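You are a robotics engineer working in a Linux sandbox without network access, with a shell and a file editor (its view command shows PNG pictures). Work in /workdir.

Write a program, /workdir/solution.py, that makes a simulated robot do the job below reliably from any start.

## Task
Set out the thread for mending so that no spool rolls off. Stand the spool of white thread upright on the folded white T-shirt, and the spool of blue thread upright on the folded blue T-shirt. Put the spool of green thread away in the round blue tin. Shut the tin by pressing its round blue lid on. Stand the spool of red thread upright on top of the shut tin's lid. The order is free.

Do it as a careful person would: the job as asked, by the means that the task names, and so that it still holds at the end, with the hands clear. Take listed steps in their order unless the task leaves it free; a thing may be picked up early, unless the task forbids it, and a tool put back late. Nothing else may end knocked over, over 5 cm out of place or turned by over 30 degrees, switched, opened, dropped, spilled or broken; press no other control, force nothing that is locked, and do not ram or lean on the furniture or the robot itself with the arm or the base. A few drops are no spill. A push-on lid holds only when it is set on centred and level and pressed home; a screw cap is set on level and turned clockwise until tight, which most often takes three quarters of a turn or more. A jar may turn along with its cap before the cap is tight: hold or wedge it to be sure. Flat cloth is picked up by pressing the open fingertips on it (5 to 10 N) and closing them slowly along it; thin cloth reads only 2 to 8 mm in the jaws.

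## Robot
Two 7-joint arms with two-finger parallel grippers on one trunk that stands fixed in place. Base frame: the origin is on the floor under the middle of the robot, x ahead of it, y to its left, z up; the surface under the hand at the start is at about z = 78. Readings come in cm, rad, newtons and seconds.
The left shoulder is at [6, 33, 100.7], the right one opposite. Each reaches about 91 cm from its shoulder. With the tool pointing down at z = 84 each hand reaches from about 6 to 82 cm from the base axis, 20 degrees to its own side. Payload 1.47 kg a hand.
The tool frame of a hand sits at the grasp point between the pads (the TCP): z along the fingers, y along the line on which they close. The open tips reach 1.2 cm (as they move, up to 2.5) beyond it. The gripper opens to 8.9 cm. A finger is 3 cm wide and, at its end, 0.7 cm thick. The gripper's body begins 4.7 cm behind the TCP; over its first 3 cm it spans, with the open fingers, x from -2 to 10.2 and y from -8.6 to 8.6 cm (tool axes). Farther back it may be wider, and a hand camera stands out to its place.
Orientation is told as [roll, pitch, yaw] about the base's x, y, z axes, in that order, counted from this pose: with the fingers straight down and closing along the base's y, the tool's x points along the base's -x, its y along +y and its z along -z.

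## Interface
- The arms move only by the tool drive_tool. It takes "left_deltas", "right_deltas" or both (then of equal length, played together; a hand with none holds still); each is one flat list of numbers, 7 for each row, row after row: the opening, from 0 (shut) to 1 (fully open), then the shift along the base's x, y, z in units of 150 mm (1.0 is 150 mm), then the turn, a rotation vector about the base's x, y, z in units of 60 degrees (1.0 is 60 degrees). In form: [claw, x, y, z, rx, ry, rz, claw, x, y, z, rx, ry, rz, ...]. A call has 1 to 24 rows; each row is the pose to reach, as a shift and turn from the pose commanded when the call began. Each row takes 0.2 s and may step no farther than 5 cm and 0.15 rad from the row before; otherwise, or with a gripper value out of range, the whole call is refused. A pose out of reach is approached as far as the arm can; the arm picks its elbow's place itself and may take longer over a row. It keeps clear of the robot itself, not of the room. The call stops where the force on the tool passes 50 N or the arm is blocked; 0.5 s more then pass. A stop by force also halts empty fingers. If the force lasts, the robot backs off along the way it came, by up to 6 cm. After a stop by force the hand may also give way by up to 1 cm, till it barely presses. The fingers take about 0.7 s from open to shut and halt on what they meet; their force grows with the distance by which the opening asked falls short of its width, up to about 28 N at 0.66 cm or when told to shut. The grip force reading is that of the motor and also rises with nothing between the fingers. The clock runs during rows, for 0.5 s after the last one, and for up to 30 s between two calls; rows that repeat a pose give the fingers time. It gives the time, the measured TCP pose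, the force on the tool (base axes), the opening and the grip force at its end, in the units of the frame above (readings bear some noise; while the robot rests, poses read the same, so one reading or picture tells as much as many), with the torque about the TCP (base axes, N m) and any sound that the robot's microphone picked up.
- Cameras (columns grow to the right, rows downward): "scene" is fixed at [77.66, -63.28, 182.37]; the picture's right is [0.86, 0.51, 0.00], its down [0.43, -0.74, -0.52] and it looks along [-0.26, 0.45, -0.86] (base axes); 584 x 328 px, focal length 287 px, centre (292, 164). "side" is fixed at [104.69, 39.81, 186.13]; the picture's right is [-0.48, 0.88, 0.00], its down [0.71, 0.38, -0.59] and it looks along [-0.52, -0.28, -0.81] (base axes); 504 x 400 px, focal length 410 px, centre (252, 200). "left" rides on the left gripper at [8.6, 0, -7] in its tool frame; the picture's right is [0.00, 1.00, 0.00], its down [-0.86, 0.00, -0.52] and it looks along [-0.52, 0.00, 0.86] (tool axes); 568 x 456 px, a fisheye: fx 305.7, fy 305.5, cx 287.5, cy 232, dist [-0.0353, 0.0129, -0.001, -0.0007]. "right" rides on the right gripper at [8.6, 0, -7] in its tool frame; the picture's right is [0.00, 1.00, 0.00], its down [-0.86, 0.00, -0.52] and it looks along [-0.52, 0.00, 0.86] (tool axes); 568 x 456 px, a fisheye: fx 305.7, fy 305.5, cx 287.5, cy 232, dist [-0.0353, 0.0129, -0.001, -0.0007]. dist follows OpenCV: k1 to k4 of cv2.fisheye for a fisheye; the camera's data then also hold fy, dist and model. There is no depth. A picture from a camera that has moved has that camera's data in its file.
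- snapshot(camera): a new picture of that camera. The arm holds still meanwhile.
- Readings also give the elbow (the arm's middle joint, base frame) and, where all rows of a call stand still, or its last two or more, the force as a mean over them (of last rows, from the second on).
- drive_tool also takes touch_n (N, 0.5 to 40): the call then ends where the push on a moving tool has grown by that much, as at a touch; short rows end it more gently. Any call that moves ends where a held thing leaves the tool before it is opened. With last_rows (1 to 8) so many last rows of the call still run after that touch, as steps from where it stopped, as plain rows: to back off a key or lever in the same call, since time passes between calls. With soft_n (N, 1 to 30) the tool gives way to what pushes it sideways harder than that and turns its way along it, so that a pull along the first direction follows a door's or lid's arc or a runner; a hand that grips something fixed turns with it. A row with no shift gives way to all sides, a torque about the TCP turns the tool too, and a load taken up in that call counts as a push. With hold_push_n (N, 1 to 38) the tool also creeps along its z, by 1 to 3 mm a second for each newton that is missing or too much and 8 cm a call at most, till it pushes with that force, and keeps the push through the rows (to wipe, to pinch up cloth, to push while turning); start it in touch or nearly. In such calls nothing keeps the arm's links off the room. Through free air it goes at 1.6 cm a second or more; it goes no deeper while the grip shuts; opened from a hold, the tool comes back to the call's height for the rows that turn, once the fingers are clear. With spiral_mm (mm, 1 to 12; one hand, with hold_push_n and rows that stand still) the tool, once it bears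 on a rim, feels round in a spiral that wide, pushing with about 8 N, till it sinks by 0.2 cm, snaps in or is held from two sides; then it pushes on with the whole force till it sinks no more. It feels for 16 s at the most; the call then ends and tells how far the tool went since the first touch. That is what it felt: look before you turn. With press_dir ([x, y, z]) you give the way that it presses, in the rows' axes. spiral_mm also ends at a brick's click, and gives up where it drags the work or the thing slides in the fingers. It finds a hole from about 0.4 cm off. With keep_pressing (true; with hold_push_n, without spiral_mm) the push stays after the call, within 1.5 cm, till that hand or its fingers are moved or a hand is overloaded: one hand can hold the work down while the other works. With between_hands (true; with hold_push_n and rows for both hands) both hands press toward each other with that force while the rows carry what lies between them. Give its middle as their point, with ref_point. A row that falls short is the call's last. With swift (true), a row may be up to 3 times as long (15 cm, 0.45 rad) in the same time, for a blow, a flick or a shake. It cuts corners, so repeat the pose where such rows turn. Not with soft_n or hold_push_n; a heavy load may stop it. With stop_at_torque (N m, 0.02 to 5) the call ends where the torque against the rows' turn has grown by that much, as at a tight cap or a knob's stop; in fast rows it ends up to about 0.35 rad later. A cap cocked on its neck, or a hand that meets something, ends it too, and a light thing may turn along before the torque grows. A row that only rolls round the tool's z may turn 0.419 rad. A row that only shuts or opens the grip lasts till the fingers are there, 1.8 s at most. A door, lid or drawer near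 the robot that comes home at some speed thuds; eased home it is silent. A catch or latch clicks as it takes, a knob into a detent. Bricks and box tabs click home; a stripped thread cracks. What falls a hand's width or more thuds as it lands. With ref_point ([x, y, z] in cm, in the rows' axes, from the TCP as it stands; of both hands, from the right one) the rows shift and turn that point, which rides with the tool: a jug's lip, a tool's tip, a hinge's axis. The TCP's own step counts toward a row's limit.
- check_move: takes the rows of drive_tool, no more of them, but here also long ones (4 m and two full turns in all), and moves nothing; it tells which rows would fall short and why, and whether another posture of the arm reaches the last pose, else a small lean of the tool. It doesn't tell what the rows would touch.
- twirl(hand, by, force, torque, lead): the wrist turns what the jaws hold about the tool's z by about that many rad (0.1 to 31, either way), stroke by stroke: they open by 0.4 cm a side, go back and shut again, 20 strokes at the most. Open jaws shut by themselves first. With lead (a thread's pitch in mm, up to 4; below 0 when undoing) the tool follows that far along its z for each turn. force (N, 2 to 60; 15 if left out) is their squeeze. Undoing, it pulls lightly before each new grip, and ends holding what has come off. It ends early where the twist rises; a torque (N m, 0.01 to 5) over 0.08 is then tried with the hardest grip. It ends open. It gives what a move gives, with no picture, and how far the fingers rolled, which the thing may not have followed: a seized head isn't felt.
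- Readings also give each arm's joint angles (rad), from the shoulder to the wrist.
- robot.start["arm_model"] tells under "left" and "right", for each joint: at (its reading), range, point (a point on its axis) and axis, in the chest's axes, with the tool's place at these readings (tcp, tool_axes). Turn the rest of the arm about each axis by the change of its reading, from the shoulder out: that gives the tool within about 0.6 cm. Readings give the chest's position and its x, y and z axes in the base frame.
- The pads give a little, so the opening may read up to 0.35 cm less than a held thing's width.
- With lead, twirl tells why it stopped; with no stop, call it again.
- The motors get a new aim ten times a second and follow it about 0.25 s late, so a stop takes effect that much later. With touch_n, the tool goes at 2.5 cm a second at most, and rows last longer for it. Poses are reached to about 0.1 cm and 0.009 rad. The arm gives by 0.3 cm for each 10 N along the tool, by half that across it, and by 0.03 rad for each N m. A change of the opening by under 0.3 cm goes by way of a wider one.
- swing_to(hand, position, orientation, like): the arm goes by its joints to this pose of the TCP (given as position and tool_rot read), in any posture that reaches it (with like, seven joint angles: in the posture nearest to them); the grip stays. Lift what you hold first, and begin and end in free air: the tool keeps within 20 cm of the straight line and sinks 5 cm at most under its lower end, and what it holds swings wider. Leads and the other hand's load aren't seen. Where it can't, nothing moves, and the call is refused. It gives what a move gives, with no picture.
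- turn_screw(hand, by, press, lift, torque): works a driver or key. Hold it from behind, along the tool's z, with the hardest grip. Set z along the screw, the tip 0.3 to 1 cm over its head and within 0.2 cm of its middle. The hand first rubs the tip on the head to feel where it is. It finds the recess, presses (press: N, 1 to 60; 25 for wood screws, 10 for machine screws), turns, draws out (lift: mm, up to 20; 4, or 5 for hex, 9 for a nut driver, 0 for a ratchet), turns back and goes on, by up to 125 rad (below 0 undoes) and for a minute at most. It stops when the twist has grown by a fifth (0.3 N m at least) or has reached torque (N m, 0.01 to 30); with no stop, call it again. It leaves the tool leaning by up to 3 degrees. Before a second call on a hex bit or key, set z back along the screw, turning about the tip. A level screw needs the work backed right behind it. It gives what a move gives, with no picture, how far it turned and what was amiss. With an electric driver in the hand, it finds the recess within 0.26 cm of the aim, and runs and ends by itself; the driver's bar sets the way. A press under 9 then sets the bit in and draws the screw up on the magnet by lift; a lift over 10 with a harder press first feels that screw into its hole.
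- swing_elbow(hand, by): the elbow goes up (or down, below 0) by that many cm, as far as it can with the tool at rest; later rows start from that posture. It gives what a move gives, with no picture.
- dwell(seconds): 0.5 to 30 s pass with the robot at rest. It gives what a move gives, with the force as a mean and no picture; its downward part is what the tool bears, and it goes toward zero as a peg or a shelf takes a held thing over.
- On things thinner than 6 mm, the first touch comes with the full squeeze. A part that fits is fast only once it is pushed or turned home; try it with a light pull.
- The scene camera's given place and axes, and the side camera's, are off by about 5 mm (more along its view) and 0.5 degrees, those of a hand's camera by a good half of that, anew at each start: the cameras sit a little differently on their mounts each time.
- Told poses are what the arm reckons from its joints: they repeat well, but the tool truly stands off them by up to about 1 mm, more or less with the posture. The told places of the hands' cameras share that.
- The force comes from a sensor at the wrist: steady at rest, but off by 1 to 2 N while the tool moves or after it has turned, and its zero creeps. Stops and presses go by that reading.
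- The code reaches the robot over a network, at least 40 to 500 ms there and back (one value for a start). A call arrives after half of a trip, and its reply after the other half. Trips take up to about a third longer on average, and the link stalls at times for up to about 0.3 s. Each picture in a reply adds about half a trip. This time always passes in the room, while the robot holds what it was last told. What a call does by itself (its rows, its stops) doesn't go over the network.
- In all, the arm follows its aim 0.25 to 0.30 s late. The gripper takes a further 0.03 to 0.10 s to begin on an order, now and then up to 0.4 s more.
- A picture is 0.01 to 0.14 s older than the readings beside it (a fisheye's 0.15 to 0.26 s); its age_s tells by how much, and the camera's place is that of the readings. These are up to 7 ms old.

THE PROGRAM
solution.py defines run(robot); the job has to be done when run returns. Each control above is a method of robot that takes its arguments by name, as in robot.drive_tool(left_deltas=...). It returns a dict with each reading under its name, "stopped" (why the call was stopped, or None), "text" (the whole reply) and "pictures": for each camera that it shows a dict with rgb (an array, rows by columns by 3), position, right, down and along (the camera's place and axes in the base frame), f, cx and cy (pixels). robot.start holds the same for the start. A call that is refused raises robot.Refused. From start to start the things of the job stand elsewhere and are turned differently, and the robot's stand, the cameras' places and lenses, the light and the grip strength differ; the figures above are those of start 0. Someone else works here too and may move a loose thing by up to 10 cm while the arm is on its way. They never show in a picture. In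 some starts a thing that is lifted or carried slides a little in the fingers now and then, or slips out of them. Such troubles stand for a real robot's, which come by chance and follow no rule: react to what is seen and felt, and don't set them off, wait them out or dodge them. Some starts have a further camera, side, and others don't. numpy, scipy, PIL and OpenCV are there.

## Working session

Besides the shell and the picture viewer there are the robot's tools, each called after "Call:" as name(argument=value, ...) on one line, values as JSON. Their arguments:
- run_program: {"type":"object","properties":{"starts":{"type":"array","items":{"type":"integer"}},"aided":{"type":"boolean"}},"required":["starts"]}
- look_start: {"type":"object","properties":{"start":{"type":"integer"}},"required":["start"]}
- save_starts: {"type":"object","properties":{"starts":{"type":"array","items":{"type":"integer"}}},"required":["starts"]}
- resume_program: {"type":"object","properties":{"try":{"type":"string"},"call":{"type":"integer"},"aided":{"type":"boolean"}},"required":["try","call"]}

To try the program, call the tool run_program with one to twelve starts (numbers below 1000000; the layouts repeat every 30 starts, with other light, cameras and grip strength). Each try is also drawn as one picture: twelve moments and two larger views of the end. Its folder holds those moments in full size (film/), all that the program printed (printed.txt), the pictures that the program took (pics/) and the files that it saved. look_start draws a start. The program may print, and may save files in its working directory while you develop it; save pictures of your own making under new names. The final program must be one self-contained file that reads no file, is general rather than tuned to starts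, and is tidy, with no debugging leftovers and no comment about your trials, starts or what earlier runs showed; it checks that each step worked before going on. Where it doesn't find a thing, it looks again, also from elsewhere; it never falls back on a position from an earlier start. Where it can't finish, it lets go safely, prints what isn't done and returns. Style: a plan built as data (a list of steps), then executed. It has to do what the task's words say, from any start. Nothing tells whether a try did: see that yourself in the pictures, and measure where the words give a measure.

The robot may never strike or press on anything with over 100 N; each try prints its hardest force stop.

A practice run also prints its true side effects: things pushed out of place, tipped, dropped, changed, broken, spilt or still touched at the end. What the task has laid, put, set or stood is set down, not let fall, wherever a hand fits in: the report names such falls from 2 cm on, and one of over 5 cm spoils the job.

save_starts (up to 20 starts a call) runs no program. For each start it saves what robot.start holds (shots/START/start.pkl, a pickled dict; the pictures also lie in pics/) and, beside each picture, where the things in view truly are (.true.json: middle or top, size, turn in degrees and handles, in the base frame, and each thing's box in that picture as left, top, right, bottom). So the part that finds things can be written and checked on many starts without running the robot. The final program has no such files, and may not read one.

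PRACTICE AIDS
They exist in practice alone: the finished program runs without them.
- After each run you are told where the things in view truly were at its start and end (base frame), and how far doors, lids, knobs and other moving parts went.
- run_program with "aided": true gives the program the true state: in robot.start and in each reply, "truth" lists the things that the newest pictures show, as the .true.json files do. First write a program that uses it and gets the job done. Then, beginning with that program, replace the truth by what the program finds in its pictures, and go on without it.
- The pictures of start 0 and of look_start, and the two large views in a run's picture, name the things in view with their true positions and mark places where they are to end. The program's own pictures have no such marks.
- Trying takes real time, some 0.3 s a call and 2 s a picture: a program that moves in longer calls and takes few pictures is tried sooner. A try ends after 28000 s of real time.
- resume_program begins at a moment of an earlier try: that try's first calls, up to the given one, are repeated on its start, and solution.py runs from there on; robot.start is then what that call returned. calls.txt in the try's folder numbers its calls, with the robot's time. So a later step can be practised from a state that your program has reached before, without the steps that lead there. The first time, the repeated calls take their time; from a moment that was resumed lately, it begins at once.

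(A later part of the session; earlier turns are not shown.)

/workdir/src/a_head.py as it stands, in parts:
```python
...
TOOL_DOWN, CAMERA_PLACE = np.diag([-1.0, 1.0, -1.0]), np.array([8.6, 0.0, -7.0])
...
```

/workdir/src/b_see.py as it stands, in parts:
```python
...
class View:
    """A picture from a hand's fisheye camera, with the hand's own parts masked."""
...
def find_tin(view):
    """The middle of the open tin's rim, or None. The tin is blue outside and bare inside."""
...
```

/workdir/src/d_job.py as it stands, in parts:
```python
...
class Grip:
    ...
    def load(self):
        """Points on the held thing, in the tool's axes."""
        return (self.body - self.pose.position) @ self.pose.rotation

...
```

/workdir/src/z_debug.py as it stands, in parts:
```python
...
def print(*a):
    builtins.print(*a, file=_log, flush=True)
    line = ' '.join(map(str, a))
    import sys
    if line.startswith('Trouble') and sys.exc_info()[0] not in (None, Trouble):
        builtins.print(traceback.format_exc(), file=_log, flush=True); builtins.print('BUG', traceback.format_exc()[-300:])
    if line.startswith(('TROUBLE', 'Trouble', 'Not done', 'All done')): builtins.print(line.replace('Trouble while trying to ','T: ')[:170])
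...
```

```bash
cd /workdir && cmp solution.py old/final_a.py && ls runs/026_start21 runs/026_start21/film | tr '\n' ' '; echo; head -5 runs/026_start21/calls.txt | cut -c1-200; for s in 20 21 22 23 24 25 26 27 28 29; do echo "$s: $(grep -o -i -E 'snap[a-z]* |thud[a-z]*|click[a-z]*' runs/026_start$s/calls.txt | grep -v snapshot | sort | uniq -c | tr '\n' ' ')"; done
```

```text
runs/026_start21: calls.txt film film.png pics printed.txt solution.py  runs/026_start21/film: 00_0s.png 01_24s.png 02_45s.png 03_63s.png 04_77s.png 05_96s.png 06_113s.png 07_137s.png 08_167s.png 09_179s.png 10_214s.png 11_249s.png 
1 1.5 s drive_tool
2 3.0 s drive_tool
3 3.2 s snapshot
4 3.8 s snapshot
5 12.4 s drive_tool
20: 
21: 
22: 
23: 
24: 
25: 
26: 
27: 
28: 
29: 
```

View /workdir/runs/026_start27/film.png

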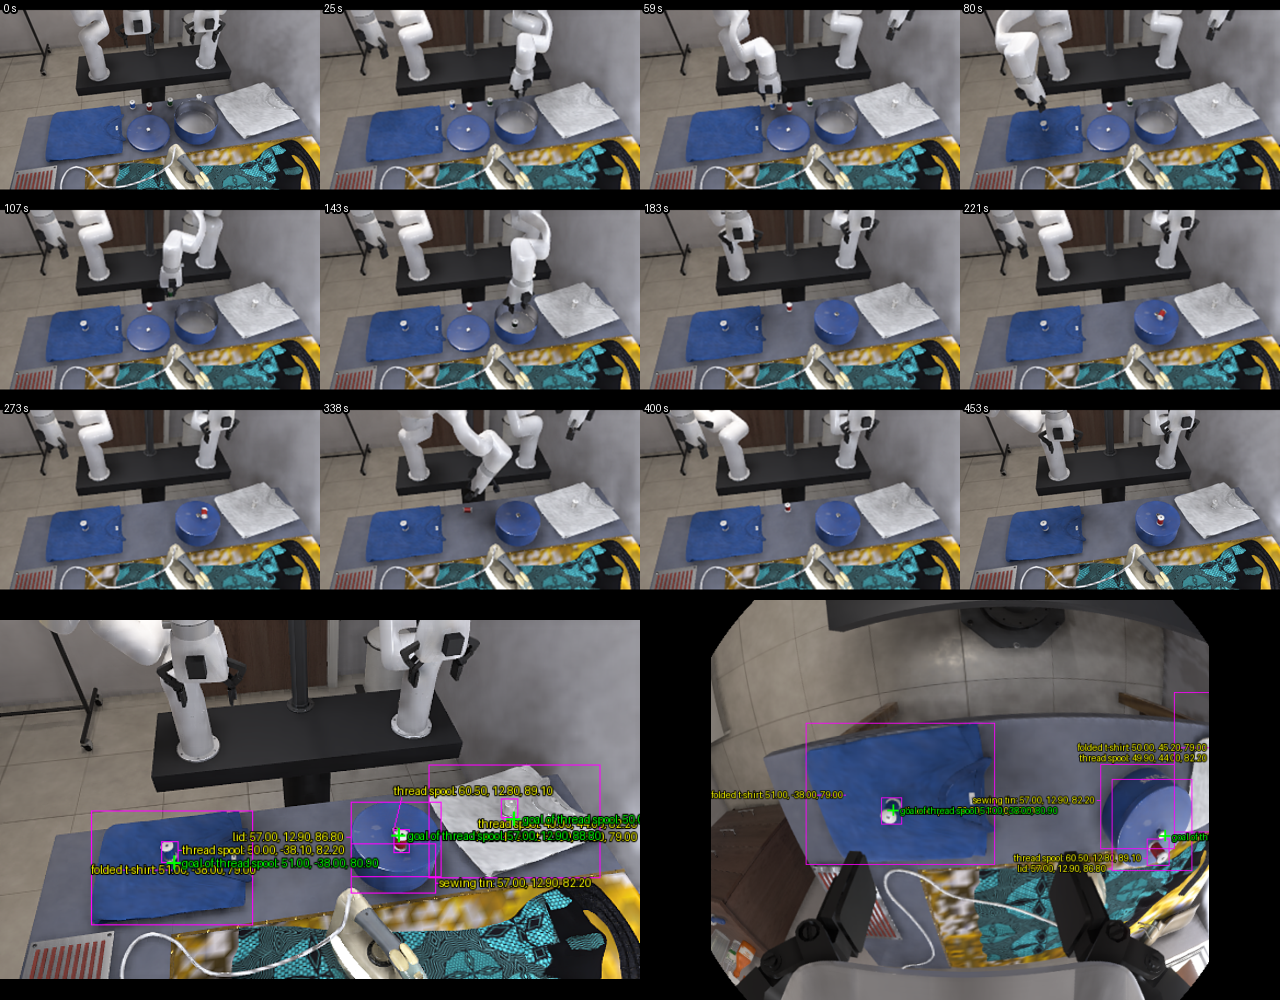

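View /workdir/runs/026_start23/film.png

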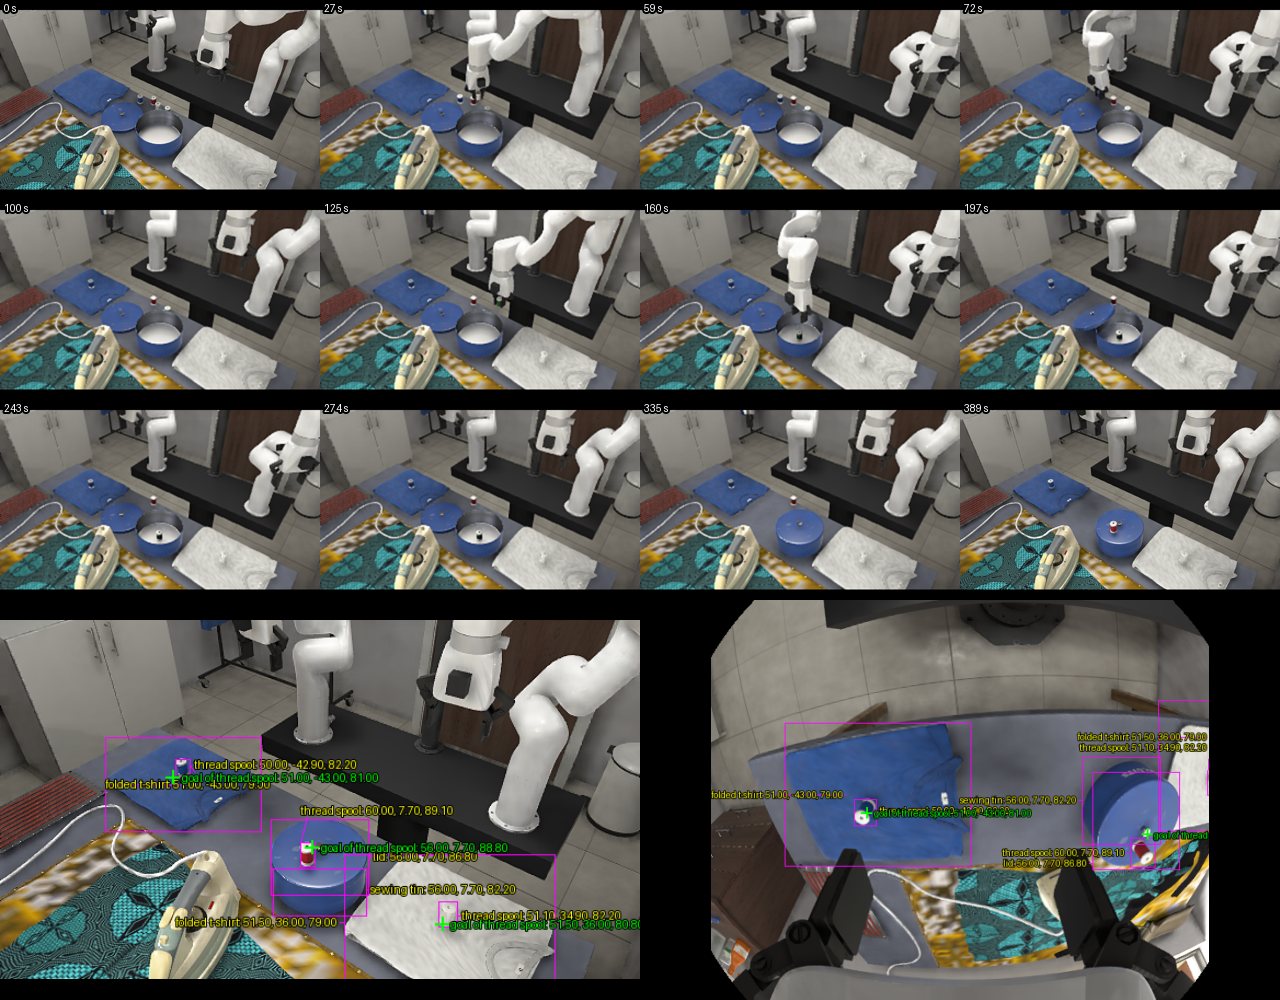

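```bash
cd /workdir && ls runs/026_start21/pics | grep -v json | tr '\n' ' ' | cut -c1-900; python3 - <<'E'
import cv2,glob,numpy as np
fs=sorted(glob.glob('runs/026_start21/film/*.png'))
ims=[cv2.imread(f) for f in fs]; print(ims[0].shape)
out=[]
for f,i in zip(fs,ims):
    i=cv2.resize(i,(426,240),interpolation=cv2.INTER_AREA); cv2.putText(i,f.split('/')[-1],(3,14),0,0.5,(0,255,255),1); out.append(i)
cv2.imwrite('v/a.png',np.vstack([np.hstack(out[k:k+3]) for k in range(0,12,3)]))
E
```

```text
000_left.png 000_right.png 000_scene.png 000_side.png 003_left.png 004_right.png 010_left.png 012_left.png 013_scene.png 026_left.png 031_left.png 032_right.png 036_right.png 039_right.png 040_scene.png 053_right.png 058_left.png 059_right.png 064_left.png 066_left.png 067_scene.png 073_left.png 081_left.png 086_left.png 087_right.png 092_right.png 095_right.png 098_right.png 099_scene.png 114_left.png 115_right.png 119_left.png 121_left.png 122_scene.png 129_left.png 135_left.png 139_left.png 140_right.png 141_left.png 142_right.png 
(400, 640, 3)
```

View /workdir/v/a.png

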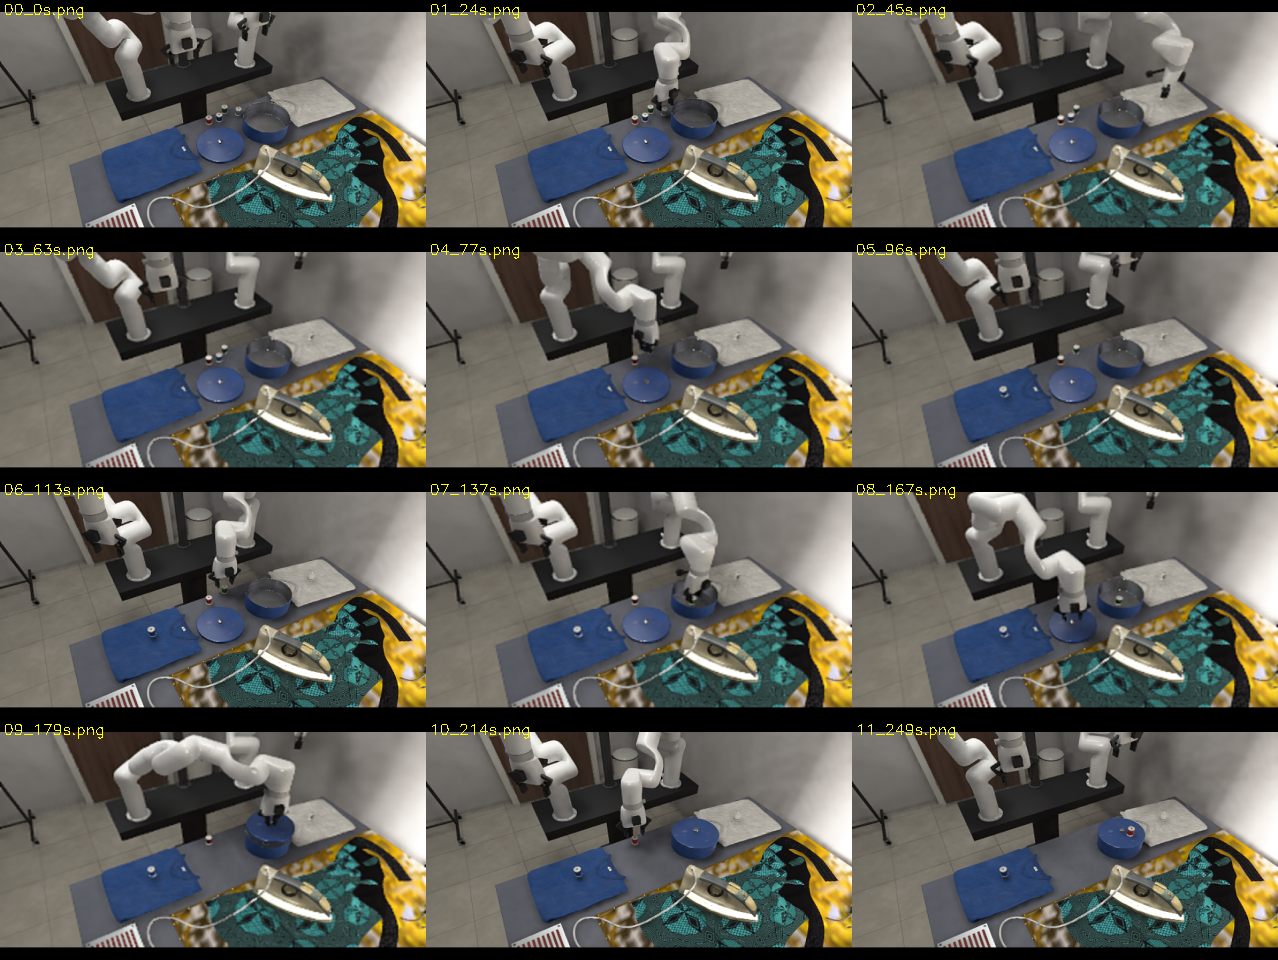

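```bash
cd /workdir && python3 - <<'E'
import json,numpy as np,cv2
exec(open('src/a_head.py').read()+open('src/b_see.py').read())
np.set_printoptions(precision=1,suppress=True)
for n in ('000_left','003_left','010_left','012_left','031_left'):
    p=json.load(open(f'runs/026_start21/pics/{n}.json'))
    if n=='000_left': print(list(p))
    p['rgb']=cv2.imread(f'runs/026_start21/pics/{n}.png')[...,::-1]
    ax=np.array([p[k] for k in ('right','down','along')]).T
    rot=ax@np.array([[0,1,0],[-0.86,0,-0.52],[-0.52,0,0.86]]); tcp=np.array(p['position'])-rot@CAMERA_PLACE
    t=find_tin(View(p,tcp,rot,8.9 if n[:3] in('000','003','031') else 6.0)); print(n,'tcp',tcp,'tin',t and t.centre)
E
head -13 runs/026_start21/calls.txt | tr '\n' ';'
```

```text
['position', 'right', 'down', 'along', 'f', 'cx', 'cy', 'fy', 'dist', 'model', 'age_s']
000_left tcp [ 36.2  14.8 113.6] tin [60.3  7.2 86.5]
003_left tcp [ 35.9  24.  113. ] tin [59.9  7.9 86.5]
010_left tcp [47.6  1.9 89.4] tin None
012_left tcp [47.5  2.3 85.5] tin None
031_left tcp [ 35.9  24.  112.9] tin [58.4  9.8 86.5]
1 1.5 s drive_tool;2 3.0 s drive_tool;3 3.2 s snapshot;4 3.8 s snapshot;5 12.4 s drive_tool;6 17.4 s drive_tool;7 19.9 s drive_tool;8 20.0 s snapshot;9 22.9 s drive_tool;10 23.1 s snapshot;11 23.8 s snapshot;12 26.8 s drive_tool;13 28.3 s drive_tool;
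```

```bash
cd /workdir && python3 - <<'E'
import cv2,numpy as np
P='runs/026_start21/pics/'
a=[cv2.imread(P+n+'.png') for n in ('010_left','012_left')]
s=[cv2.imread(P+n+'.png') for n in ('000_scene','013_scene','040_scene')]
top=np.hstack(a)
c=[cv2.resize(i[90:230,270:450],(378,294),interpolation=cv2.INTER_CUBIC) for i in s]
bot=np.hstack(c); bot=np.pad(bot,((0,0),(0,top.shape[1]-bot.shape[1]),(0,0)))
cv2.imwrite('v/a.png',np.vstack([top,bot]))
E
```

```text
(no output)
```

View /workdir/v/a.png

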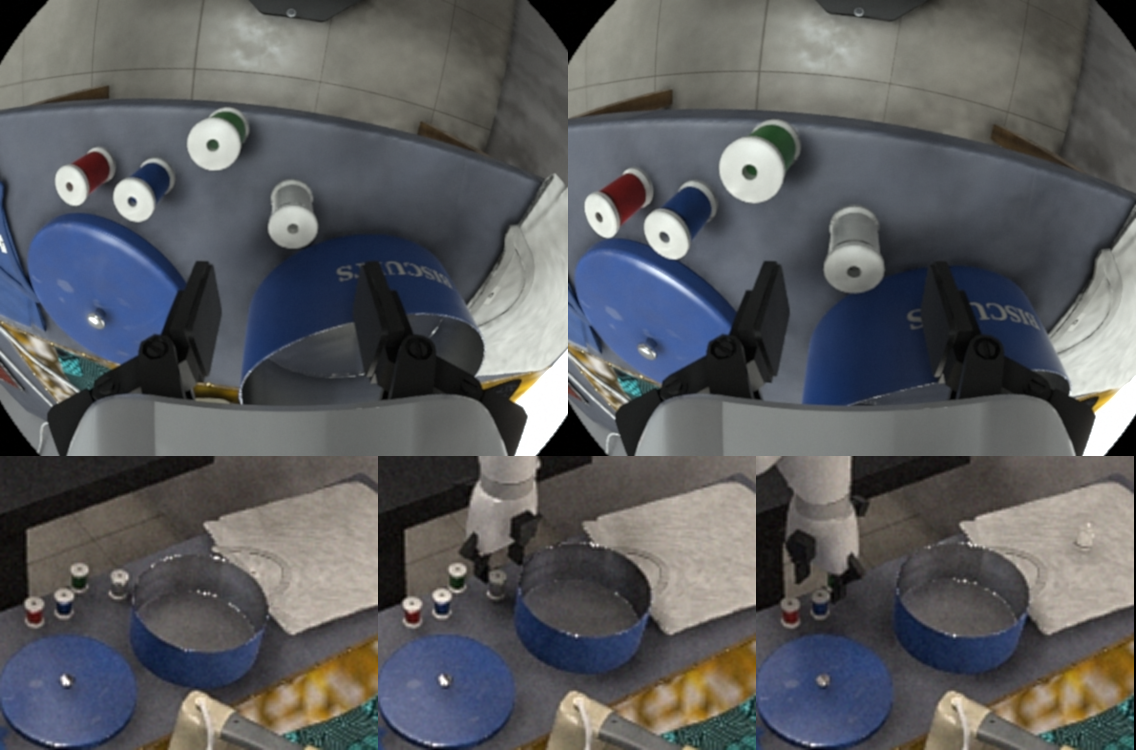

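Call:
run_program(starts=[5030,5031,5032,5033,5034,5035,5036,5037,5038,5039,5043,5054], aided=false)

```text
start 5030: the program ran to its end; ended at 278 s after 120 calls; force stops 0; side effects: none; picture: runs/027_start5030/film.png
truly, at the start (base frame, cm): thread spool middle [33.7, -1.7, 80.1], turned 74.0 degrees; folded t-shirt middle [46.5, 36.0, 79.0], turned 0.0 degrees; thread spool middle [37.5, -22.0, 80.1], turned -67.0 degrees; folded t-shirt middle [46.0, -43.0, 79.0], turned 0.0 degrees; thread spool middle [36.4, -16.9, 80.1], turned 145.0 degrees; sewing tin middle [51.0, 7.5, 82.2], turned -90.0 degrees; thread spool middle [35.1, 3.2, 80.1], turned -113.0 degrees; lid middle [51.0, -14.5, 79.7], turned -90.0 degrees
truly, at the end (base frame, cm): thread spool middle [45.9, 35.0, 82.2], turned 67.0 degrees; folded t-shirt middle [46.5, 36.0, 79.0], turned 0.0 degrees; thread spool middle [46.0, -43.0, 82.2], turned -47.0 degrees; folded t-shirt middle [46.0, -43.0, 79.0], turned 0.0 degrees; thread spool middle [51.0, 7.5, 80.5], turned 174.0 degrees; sewing tin middle [51.1, 7.6, 82.2], turned -90.0 degrees; thread spool middle [54.8, 7.5, 89.1], turned -95.0 degrees; lid middle [51.1, 7.6, 86.8], turned -90.0 degrees
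truly, parts that move: iron's heat dial turns from 0 (shut) to 270 (open) degrees: 0 at the start, 0 to 0 on the way, 0 at the end; iron's steam burst button slides from 0 (shut) to 3 (open) mm: -0 at the start, -0 to -0 on the way, -0 at the end; iron's spray button slides from 0 (shut) to 3 (open) mm: -0 at the start, -0 to -0 on the way, -0 at the end; iron's steam slider slides from 0 (shut) to 8 (open) mm: 0 at the start, 0 to 0 on the way, 0 at the end; iron's filler flap turns from 0 (shut) to 100 (open) degrees: -0 at the start, -0 to -0 on the way, -0 at the end
All done.

start 5031: the program ran to its end; ended at 279 s after 116 calls; force stops 0; side effects: none; picture: runs/027_start5031/film.png
truly, at the start (base frame, cm): thread spool middle [47.6, 2.3, 80.1], turned 8.0 degrees; folded t-shirt middle [56.2, 38.4, 79.0], turned 173.0 degrees; thread spool middle [47.1, -7.4, 80.1], turned -78.0 degrees; folded t-shirt middle [56.0, -43.0, 79.0], turned 0.0 degrees; thread spool middle [43.3, -2.5, 80.1], turned -161.0 degrees; sewing tin middle [61.0, 7.5, 82.2], turned -90.0 degrees; thread spool middle [46.5, -12.3, 80.1], turned -157.0 degrees; lid middle [61.0, -14.5, 79.7], turned -90.0 degrees
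truly, at the end (base frame, cm): thread spool middle [55.9, 38.0, 82.2], turned 42.0 degrees; folded t-shirt middle [56.2, 38.4, 79.0], turned 173.0 degrees; thread spool middle [55.9, -42.7, 82.2], turned -53.0 degrees; folded t-shirt middle [56.0, -43.0, 79.0], turned 0.0 degrees; thread spool middle [61.0, 7.6, 80.5], turned -142.0 degrees; sewing tin middle [61.1, 7.6, 82.2], turned -90.0 degrees; thread spool middle [64.7, 7.4, 89.1], turned -133.0 degrees; lid middle [61.1, 7.6, 86.8], turned -90.0 degrees
truly, parts that move: iron's heat dial turns from 0 (shut) to 270 (open) degrees: 0 at the start, 0 to 0 on the way, 0 at the end; iron's steam burst button slides from 0 (shut) to 3 (open) mm: -0 at the start, -0 to -0 on the way, -0 at the end; iron's spray button slides from 0 (shut) to 3 (open) mm: -0 at the start, -0 to -0 on the way, -0 at the end; iron's steam slider slides from 0 (shut) to 8 (open) mm: 0 at the start, 0 to 0 on the way, 0 at the end; iron's filler flap turns from 0 (shut) to 100 (open) degrees: -0 at the start, -0 to -0 on the way, -0 at the end
All done.

start 5032: the program ran to its end; ended at 279 s after 134 calls; force stops 0; side effects: none; picture: runs/027_start5032/film.png
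truly, at the start (base frame, cm): thread spool middle [43.8, 15.1, 80.1], turned -67.0 degrees; folded t-shirt middle [56.5, 36.0, 79.0], turned 0.0 degrees; thread spool middle [45.6, -14.4, 80.1], turned -55.0 degrees; folded t-shirt middle [56.0, -43.0, 79.0], turned 0.0 degrees; thread spool middle [46.9, 2.8, 80.1], turned 122.0 degrees; sewing tin middle [61.0, 7.5, 82.2], turned -90.0 degrees; thread spool middle [46.8, -6.2, 80.1], turned -148.0 degrees; lid middle [61.0, -14.5, 79.7], turned -90.0 degrees
truly, at the end (base frame, cm): thread spool middle [55.9, 35.1, 82.2], turned -39.0 degrees; folded t-shirt middle [56.5, 36.0, 79.0], turned 0.0 degrees; thread spool middle [55.1, -43.0, 82.2], turned -91.0 degrees; folded t-shirt middle [56.0, -43.0, 79.0], turned 0.0 degrees; thread spool middle [61.0, 7.4, 80.5], turned 134.0 degrees; sewing tin middle [61.1, 7.5, 82.2], turned -90.0 degrees; thread spool middle [64.7, 7.3, 89.1], turned -128.0 degrees; lid middle [61.1, 7.5, 86.8], turned -90.0 degrees
truly, parts that move: iron's heat dial turns from 0 (shut) to 270 (open) degrees: 0 at the start, 0 to 0 on the way, 0 at the end; iron's steam burst button slides from 0 (shut) to 3 (open) mm: -0 at the start, -0 to -0 on the way, -0 at the end; iron's spray button slides from 0 (shut) to 3 (open) mm: -0 at the start, -0 to -0 on the way, -0 at the end; iron's steam slider slides from 0 (shut) to 8 (open) mm: 0 at the start, 0 to 0 on the way, 0 at the end; iron's filler flap turns from 0 (shut) to 100 (open) degrees: -0 at the start, -0 to -0 on the way, -0 at the end
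Trouble while trying to stand the red spool on the shut tin's lid: the tin seems to have been moved
All done.

start 5033: the program ran to its end; ended at 240 s after 114 calls; force stops 0; side effects: none; picture: runs/027_start5033/film.png
truly, at the start (base frame, cm): thread spool middle [41.4, -4.5, 80.1], turned -155.0 degrees; folded t-shirt middle [51.5, 36.0, 79.0], turned 0.0 degrees; thread spool middle [42.1, -15.3, 80.1], turned 40.0 degrees; folded t-shirt middle [51.0, -43.0, 79.0], turned 0.0 degrees; thread spool middle [41.0, 1.0, 80.1], turned -90.0 degrees; sewing tin middle [56.0, 7.5, 82.2], turned -90.0 degrees; thread spool middle [39.0, -9.1, 80.1], turned -177.0 degrees; lid middle [56.0, -14.5, 79.7], turned -90.0 degrees
truly, at the end (base frame, cm): thread spool middle [51.0, 34.9, 82.2], turned -173.0 degrees; folded t-shirt middle [51.5, 36.0, 79.0], turned 0.0 degrees; thread spool middle [50.1, -43.1, 82.2], turned 1.0 degrees; folded t-shirt middle [51.0, -43.0, 79.0], turned 0.0 degrees; thread spool middle [56.0, 7.6, 80.5], turned -74.0 degrees; sewing tin middle [56.1, 7.6, 82.2], turned -90.0 degrees; thread spool middle [59.8, 7.5, 89.1], turned -151.0 degrees; lid middle [56.1, 7.6, 86.8], turned -90.0 degrees
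truly, parts that move: iron's heat dial turns from 0 (shut) to 270 (open) degrees: 0 at the start, 0 to 0 on the way, 0 at the end; iron's steam burst button slides from 0 (shut) to 3 (open) mm: -0 at the start, -0 to -0 on the way, -0 at the end; iron's spray button slides from 0 (shut) to 3 (open) mm: -0 at the start, -0 to -0 on the way, -0 at the end; iron's steam slider slides from 0 (shut) to 8 (open) mm: 0 at the start, 0 to 0 on the way, 0 at the end; iron's filler flap turns from 0 (shut) to 100 (open) degrees: -0 at the start, -0 to -0 on the way, -0 at the end
All done.

start 5034: the program ran to its end; ended at 288 s after 139 calls; force stops 0; side effects: none; picture: runs/027_start5034/film.png
truly, at the start (base frame, cm): thread spool middle [40.4, 14.1, 80.1], turned -179.0 degrees; folded t-shirt middle [51.5, 41.0, 79.0], turned 0.0 degrees; thread spool middle [40.9, -12.5, 80.1], turned 112.0 degrees; folded t-shirt middle [51.0, -38.0, 79.0], turned 0.0 degrees; thread spool middle [42.3, 1.7, 80.1], turned -32.0 degrees; sewing tin middle [56.0, 12.5, 82.2], turned -90.0 degrees; thread spool middle [41.3, 7.1, 80.1], turned -37.0 degrees; lid middle [56.0, -9.5, 79.7], turned -90.0 degrees
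truly, at the end (base frame, cm): thread spool middle [51.1, 40.0, 82.2], turned -143.0 degrees; folded t-shirt middle [51.5, 41.0, 79.0], turned 0.0 degrees; thread spool middle [50.0, -37.9, 82.2], turned 73.0 degrees; folded t-shirt middle [51.0, -38.0, 79.0], turned 0.0 degrees; thread spool middle [56.2, 12.3, 80.5], turned -81.0 degrees; sewing tin middle [56.2, 12.4, 82.2], turned -90.0 degrees; thread spool middle [60.0, 12.4, 89.1], turned -22.0 degrees; lid middle [56.2, 12.4, 86.8], turned -89.0 degrees
truly, parts that move: iron's heat dial turns from 0 (shut) to 270 (open) degrees: 0 at the start, 0 to 0 on the way, 0 at the end; iron's steam burst button slides from 0 (shut) to 3 (open) mm: -0 at the start, -0 to -0 on the way, -0 at the end; iron's spray button slides from 0 (shut) to 3 (open) mm: -0 at the start, -0 to -0 on the way, -0 at the end; iron's filler flap turns from 0 (shut) to 100 (open) degrees: -0 at the start, -0 to -0 on the way, -0 at the end
Trouble while trying to press the lid on the tin: the lid doesn't settle on the rim
All done.

start 5035: the program ran to its end; ended at 306 s after 150 calls; force stops 0; side effects: none; picture: runs/027_start5035/film.png
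truly, at the start (base frame, cm): thread spool middle [40.0, 21.9, 80.1], turned 109.0 degrees; folded t-shirt middle [51.5, 46.0, 79.0], turned 0.0 degrees; thread spool middle [42.7, 5.6, 80.1], turned -119.0 degrees; folded t-shirt middle [50.3, -36.5, 79.0], turned 0.0 degrees; thread spool middle [40.1, 14.6, 80.1], turned -16.0 degrees; sewing tin middle [56.0, 17.5, 82.2], turned -90.0 degrees; thread spool middle [42.0, -3.0, 80.1], turned -37.0 degrees; lid middle [56.0, -4.5, 79.7], turned -90.0 degrees
truly, at the end (base frame, cm): thread spool middle [51.0, 44.9, 82.2], turned 142.0 degrees; folded t-shirt middle [51.5, 46.0, 79.0], turned 0.0 degrees; thread spool middle [50.0, -36.0, 82.2], turned -173.0 degrees; folded t-shirt middle [50.3, -36.5, 79.0], turned 0.0 degrees; thread spool middle [56.1, 17.5, 80.5], turned -7.0 degrees; sewing tin middle [56.0, 17.5, 82.2], turned -90.0 degrees; thread spool middle [59.2, 19.3, 89.0], turned -5.0 degrees; lid middle [56.0, 17.5, 86.7], turned -91.0 degrees
truly, parts that move: iron's heat dial turns from 0 (shut) to 270 (open) degrees: 0 at the start, 0 to 0 on the way, 0 at the end; iron's steam burst button slides from 0 (shut) to 3 (open) mm: -0 at the start, -0 to -0 on the way, -0 at the end; iron's spray button slides from 0 (shut) to 3 (open) mm: -0 at the start, -0 to -0 on the way, -0 at the end; iron's filler flap turns from 0 (shut) to 100 (open) degrees: -0 at the start, -0 to -0 on the way, -0 at the end; iron's steam slider slides from 0 (shut) to 8 (open) mm: 0 at the start, 0 to 0 on the way, 0 at the end
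Trouble while trying to press the lid on the tin: the left hand doesn't hold the lid (any more)
All done.

start 5036: the program ran to its end; ended at 278 s after 121 calls; force stops 0; side effects: none; picture: runs/027_start5036/film.png
truly, at the start (base frame, cm): thread spool middle [35.5, 19.0, 80.1], turned -19.0 degrees; folded t-shirt middle [47.4, 45.1, 79.0], turned 178.0 degrees; thread spool middle [37.3, -10.5, 80.1], turned -141.0 degrees; folded t-shirt middle [46.0, -38.0, 79.0], turned 0.0 degrees; thread spool middle [34.8, 8.1, 80.1], turned 69.0 degrees; sewing tin middle [51.0, 12.5, 82.2], turned -90.0 degrees; thread spool middle [34.8, 13.4, 80.1], turned 54.0 degrees; lid middle [51.0, -9.5, 79.7], turned -90.0 degrees
truly, at the end (base frame, cm): thread spool middle [47.0, 44.0, 82.2], turned -83.0 degrees; folded t-shirt middle [47.4, 45.1, 79.0], turned 178.0 degrees; thread spool middle [46.0, -38.0, 82.2], turned -174.0 degrees; folded t-shirt middle [46.0, -38.0, 79.0], turned 0.0 degrees; thread spool middle [51.1, 12.2, 80.5], turned 24.0 degrees; sewing tin middle [51.1, 12.3, 82.2], turned -90.0 degrees; thread spool middle [54.9, 12.2, 89.1], turned 65.0 degrees; lid middle [51.1, 12.3, 86.8], turned -90.0 degrees
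truly, parts that move: iron's heat dial turns from 0 (shut) to 270 (open) degrees: 0 at the start, 0 to 0 on the way, 0 at the end; iron's steam burst button slides from 0 (shut) to 3 (open) mm: -0 at the start, -0 to -0 on the way, -0 at the end; iron's spray button slides from 0 (shut) to 3 (open) mm: -0 at the start, -0 to -0 on the way, -0 at the end; iron's steam slider slides from 0 (shut) to 8 (open) mm: 0 at the start, 0 to 0 on the way, 0 at the end; iron's filler flap turns from 0 (shut) to 100 (open) degrees: -0 at the start, -0 to -0 on the way, -0 at the end
All done.

start 5037: the program ran to its end; ended at 261 s after 119 calls; force stops 0; side effects: none; picture: runs/027_start5037/film.png
truly, at the start (base frame, cm): thread spool middle [40.3, 18.6, 80.1], turned 41.0 degrees; folded t-shirt middle [50.0, 45.2, 79.0], turned 13.0 degrees; thread spool middle [38.9, -15.3, 80.1], turned -134.0 degrees; folded t-shirt middle [51.0, -38.0, 79.0], turned 0.0 degrees; thread spool middle [40.3, 3.6, 80.1], turned -138.0 degrees; sewing tin middle [56.0, 12.5, 82.2], turned -90.0 degrees; thread spool middle [41.9, -7.2, 80.1], turned 178.0 degrees; lid middle [56.0, -9.5, 79.7], turned -90.0 degrees
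truly, at the end (base frame, cm): thread spool middle [50.0, 44.0, 82.2], turned 78.0 degrees; folded t-shirt middle [50.0, 45.2, 79.0], turned 13.0 degrees; thread spool middle [50.0, -38.1, 82.2], turned -168.0 degrees; folded t-shirt middle [51.0, -38.0, 79.0], turned 0.0 degrees; thread spool middle [56.1, 12.3, 80.5], turned -119.0 degrees; sewing tin middle [56.2, 12.4, 82.2], turned -90.0 degrees; thread spool middle [59.4, 14.2, 89.1], turned -153.0 degrees; lid middle [56.2, 12.4, 86.8], turned -88.0 degrees
truly, parts that move: iron's heat dial turns from 0 (shut) to 270 (open) degrees: 0 at the start, 0 to 0 on the way, 0 at the end; iron's steam burst button slides from 0 (shut) to 3 (open) mm: -0 at the start, -0 to -0 on the way, -0 at the end; iron's spray button slides from 0 (shut) to 3 (open) mm: -0 at the start, -0 to -0 on the way, -0 at the end; iron's steam slider slides from 0 (shut) to 8 (open) mm: 0 at the start, 0 to 0 on the way, 0 at the end; iron's filler flap turns from 0 (shut) to 100 (open) degrees: -0 at the start, -0 to -0 on the way, -0 at the end
All done.

start 5038: the program ran to its end; ended at 243 s after 121 calls; force stops 0; side effects: none; picture: runs/027_start5038/film.png
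truly, at the start (base frame, cm): thread spool middle [33.7, 21.4, 80.1], turned -10.0 degrees; folded t-shirt middle [46.5, 46.0, 79.0], turned 0.0 degrees; thread spool middle [33.5, -12.3, 80.1], turned 6.0 degrees; folded t-shirt middle [46.0, -33.0, 79.0], turned 0.0 degrees; thread spool middle [35.7, 15.6, 80.1], turned 33.0 degrees; sewing tin middle [51.0, 17.5, 82.2], turned -90.0 degrees; thread spool middle [37.0, -4.2, 80.1], turned 141.0 degrees; lid middle [51.0, -4.5, 79.7], turned -90.0 degrees
truly, at the end (base frame, cm): thread spool middle [46.0, 45.1, 82.2], turned -76.0 degrees; folded t-shirt middle [46.5, 46.0, 79.0], turned 0.0 degrees; thread spool middle [46.0, -33.0, 82.2], turned 45.0 degrees; folded t-shirt middle [46.0, -33.0, 79.0], turned 0.0 degrees; thread spool middle [51.2, 17.3, 80.5], turned 44.0 degrees; sewing tin middle [51.3, 17.4, 82.2], turned -90.0 degrees; thread spool middle [54.5, 19.2, 89.1], turned 176.0 degrees; lid middle [51.3, 17.4, 86.8], turned -90.0 degrees
truly, parts that move: iron's heat dial turns from 0 (shut) to 270 (open) degrees: 0 at the start, 0 to 0 on the way, 0 at the end; iron's steam burst button slides from 0 (shut) to 3 (open) mm: -0 at the start, -0 to -0 on the way, -0 at the end; iron's spray button slides from 0 (shut) to 3 (open) mm: -0 at the start, -0 to -0 on the way, -0 at the end; iron's steam slider slides from 0 (shut) to 8 (open) mm: 0 at the start, 0 to 0 on the way, 0 at the end; iron's filler flap turns from 0 (shut) to 100 (open) degrees: -0 at the start, -0 to -0 on the way, -0 at the end
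All done.

start 5039: the program ran to its end; ended at 245 s after 125 calls; force stops 0; side effects: none; picture: runs/027_start5039/film.png
truly, at the start (base frame, cm): thread spool middle [41.8, 18.1, 80.1], turned -50.0 degrees; folded t-shirt middle [51.5, 41.0, 79.0], turned 0.0 degrees; thread spool middle [41.9, -15.9, 80.1], turned 37.0 degrees; folded t-shirt middle [51.0, -38.0, 79.0], turned 0.0 degrees; thread spool middle [39.1, 9.8, 80.1], turned -47.0 degrees; sewing tin middle [56.0, 12.5, 82.2], turned -90.0 degrees; thread spool middle [38.8, -8.8, 80.1], turned 91.0 degrees; lid middle [56.0, -9.5, 79.7], turned -90.0 degrees
truly, at the end (base frame, cm): thread spool middle [51.0, 40.0, 82.2], turned -19.0 degrees; folded t-shirt middle [51.5, 41.0, 79.0], turned 0.0 degrees; thread spool middle [50.9, -37.9, 82.2], turned 2.0 degrees; folded t-shirt middle [51.0, -38.0, 79.0], turned 0.0 degrees; thread spool middle [56.2, 12.3, 80.5], turned -31.0 degrees; sewing tin middle [56.3, 12.4, 82.2], turned -90.0 degrees; thread spool middle [59.4, 14.2, 89.1], turned 121.0 degrees; lid middle [56.3, 12.4, 86.8], turned -88.0 degrees
truly, parts that move: iron's heat dial turns from 0 (shut) to 270 (open) degrees: 0 at the start, 0 to 0 on the way, 0 at the end; iron's steam burst button slides from 0 (shut) to 3 (open) mm: -0 at the start, -0 to -0 on the way, -0 at the end; iron's spray button slides from 0 (shut) to 3 (open) mm: -0 at the start, -0 to -0 on the way, -0 at the end; iron's steam slider slides from 0 (shut) to 8 (open) mm: 0 at the start, 0 to 0 on the way, 0 at the end; iron's filler flap turns from 0 (shut) to 100 (open) degrees: -0 at the start, -0 to -0 on the way, -0 at the end
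All done.

start 5043: the program ran to its end; ended at 257 s after 121 calls; force stops 0; side effects: none; picture: runs/027_start5043/film.png
truly, at the start (base frame, cm): thread spool middle [46.4, 26.7, 80.1], turned -79.0 degrees; folded t-shirt middle [51.2, 49.6, 79.0], turned -91.0 degrees; thread spool middle [42.2, -7.8, 80.1], turned 113.0 degrees; folded t-shirt middle [51.0, -38.0, 79.0], turned 0.0 degrees; thread spool middle [40.7, -0.5, 80.1], turned -44.0 degrees; sewing tin middle [56.0, 12.5, 82.2], turned -90.0 degrees; thread spool middle [41.8, 20.4, 80.1], turned 96.0 degrees; lid middle [56.0, -9.5, 79.7], turned -90.0 degrees
truly, at the end (base frame, cm): thread spool middle [51.0, 49.1, 82.2], turned -103.0 degrees; folded t-shirt middle [51.2, 49.6, 79.0], turned -91.0 degrees; thread spool middle [50.1, -38.0, 82.2], turned 72.0 degrees; folded t-shirt middle [51.0, -38.0, 79.0], turned 0.0 degrees; thread spool middle [56.1, 12.3, 80.5], turned -22.0 degrees; sewing tin middle [56.1, 12.4, 82.2], turned -90.0 degrees; thread spool middle [59.9, 12.3, 89.1], turned 95.0 degrees; lid middle [56.1, 12.4, 86.8], turned -90.0 degrees
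truly, parts that move: iron's heat dial turns from 0 (shut) to 270 (open) degrees: 0 at the start, 0 to 0 on the way, 0 at the end; iron's steam burst button slides from 0 (shut) to 3 (open) mm: -0 at the start, -0 to -0 on the way, -0 at the end; iron's spray button slides from 0 (shut) to 3 (open) mm: -0 at the start, -0 to -0 on the way, -0 at the end; iron's steam slider slides from 0 (shut) to 8 (open) mm: 0 at the start, 0 to 0 on the way, 0 at the end; iron's filler flap turns from 0 (shut) to 100 (open) degrees: -0 at the start, -0 to -0 on the way, -0 at the end
All done.

start 5054: the program ran to its end; ended at 253 s after 121 calls; force stops 0; side effects: none; picture: runs/027_start5054/film.png
truly, at the start (base frame, cm): thread spool middle [40.8, 21.2, 80.1], turned -82.0 degrees; folded t-shirt middle [48.7, 49.8, 79.0], turned -174.0 degrees; thread spool middle [42.8, -15.5, 80.1], turned 22.0 degrees; folded t-shirt middle [51.0, -38.0, 79.0], turned 0.0 degrees; thread spool middle [43.1, 5.7, 80.1], turned -11.0 degrees; sewing tin middle [56.0, 12.5, 82.2], turned -90.0 degrees; thread spool middle [40.1, 10.3, 80.1], turned 95.0 degrees; lid middle [56.0, -9.5, 79.7], turned -90.0 degrees
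truly, at the end (base frame, cm): thread spool middle [49.0, 48.9, 82.2], turned -42.0 degrees; folded t-shirt middle [48.7, 49.8, 79.0], turned -174.0 degrees; thread spool middle [50.1, -38.1, 82.2], turned -10.0 degrees; folded t-shirt middle [51.0, -38.0, 79.0], turned 0.0 degrees; thread spool middle [56.1, 12.4, 80.5], turned -19.0 degrees; sewing tin middle [56.1, 12.4, 82.2], turned -90.0 degrees; thread spool middle [60.1, 12.3, 89.1], turned 107.0 degrees; lid middle [56.1, 12.4, 86.8], turned -90.0 degrees
truly, parts that move: iron's heat dial turns from 0 (shut) to 270 (open) degrees: 0 at the start, 0 to 0 on the way, 0 at the end; iron's steam burst button slides from 0 (shut) to 3 (open) mm: -0 at the start, -0 to -0 on the way, -0 at the end; iron's spray button slides from 0 (shut) to 3 (open) mm: -0 at the start, -0 to -0 on the way, -0 at the end; iron's steam slider slides from 0 (shut) to 8 (open) mm: 0 at the start, 0 to 0 on the way, 0 at the end; iron's filler flap turns from 0 (shut) to 100 (open) degrees: -0 at the start, -0 to -0 on the way, -0 at the end
All done.
```

```bash
cd /workdir && cmp solution.py old/final_a.py && echo identical && python3 -c "import ast;ast.parse(open('solution.py').read());print('parses')" && wc -l solution.py && grep -nE "open\(|pickle|truth|imwrite|\.save\(" solution.py; echo done
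```

```text
identical
parses
1475 solution.py
done
```

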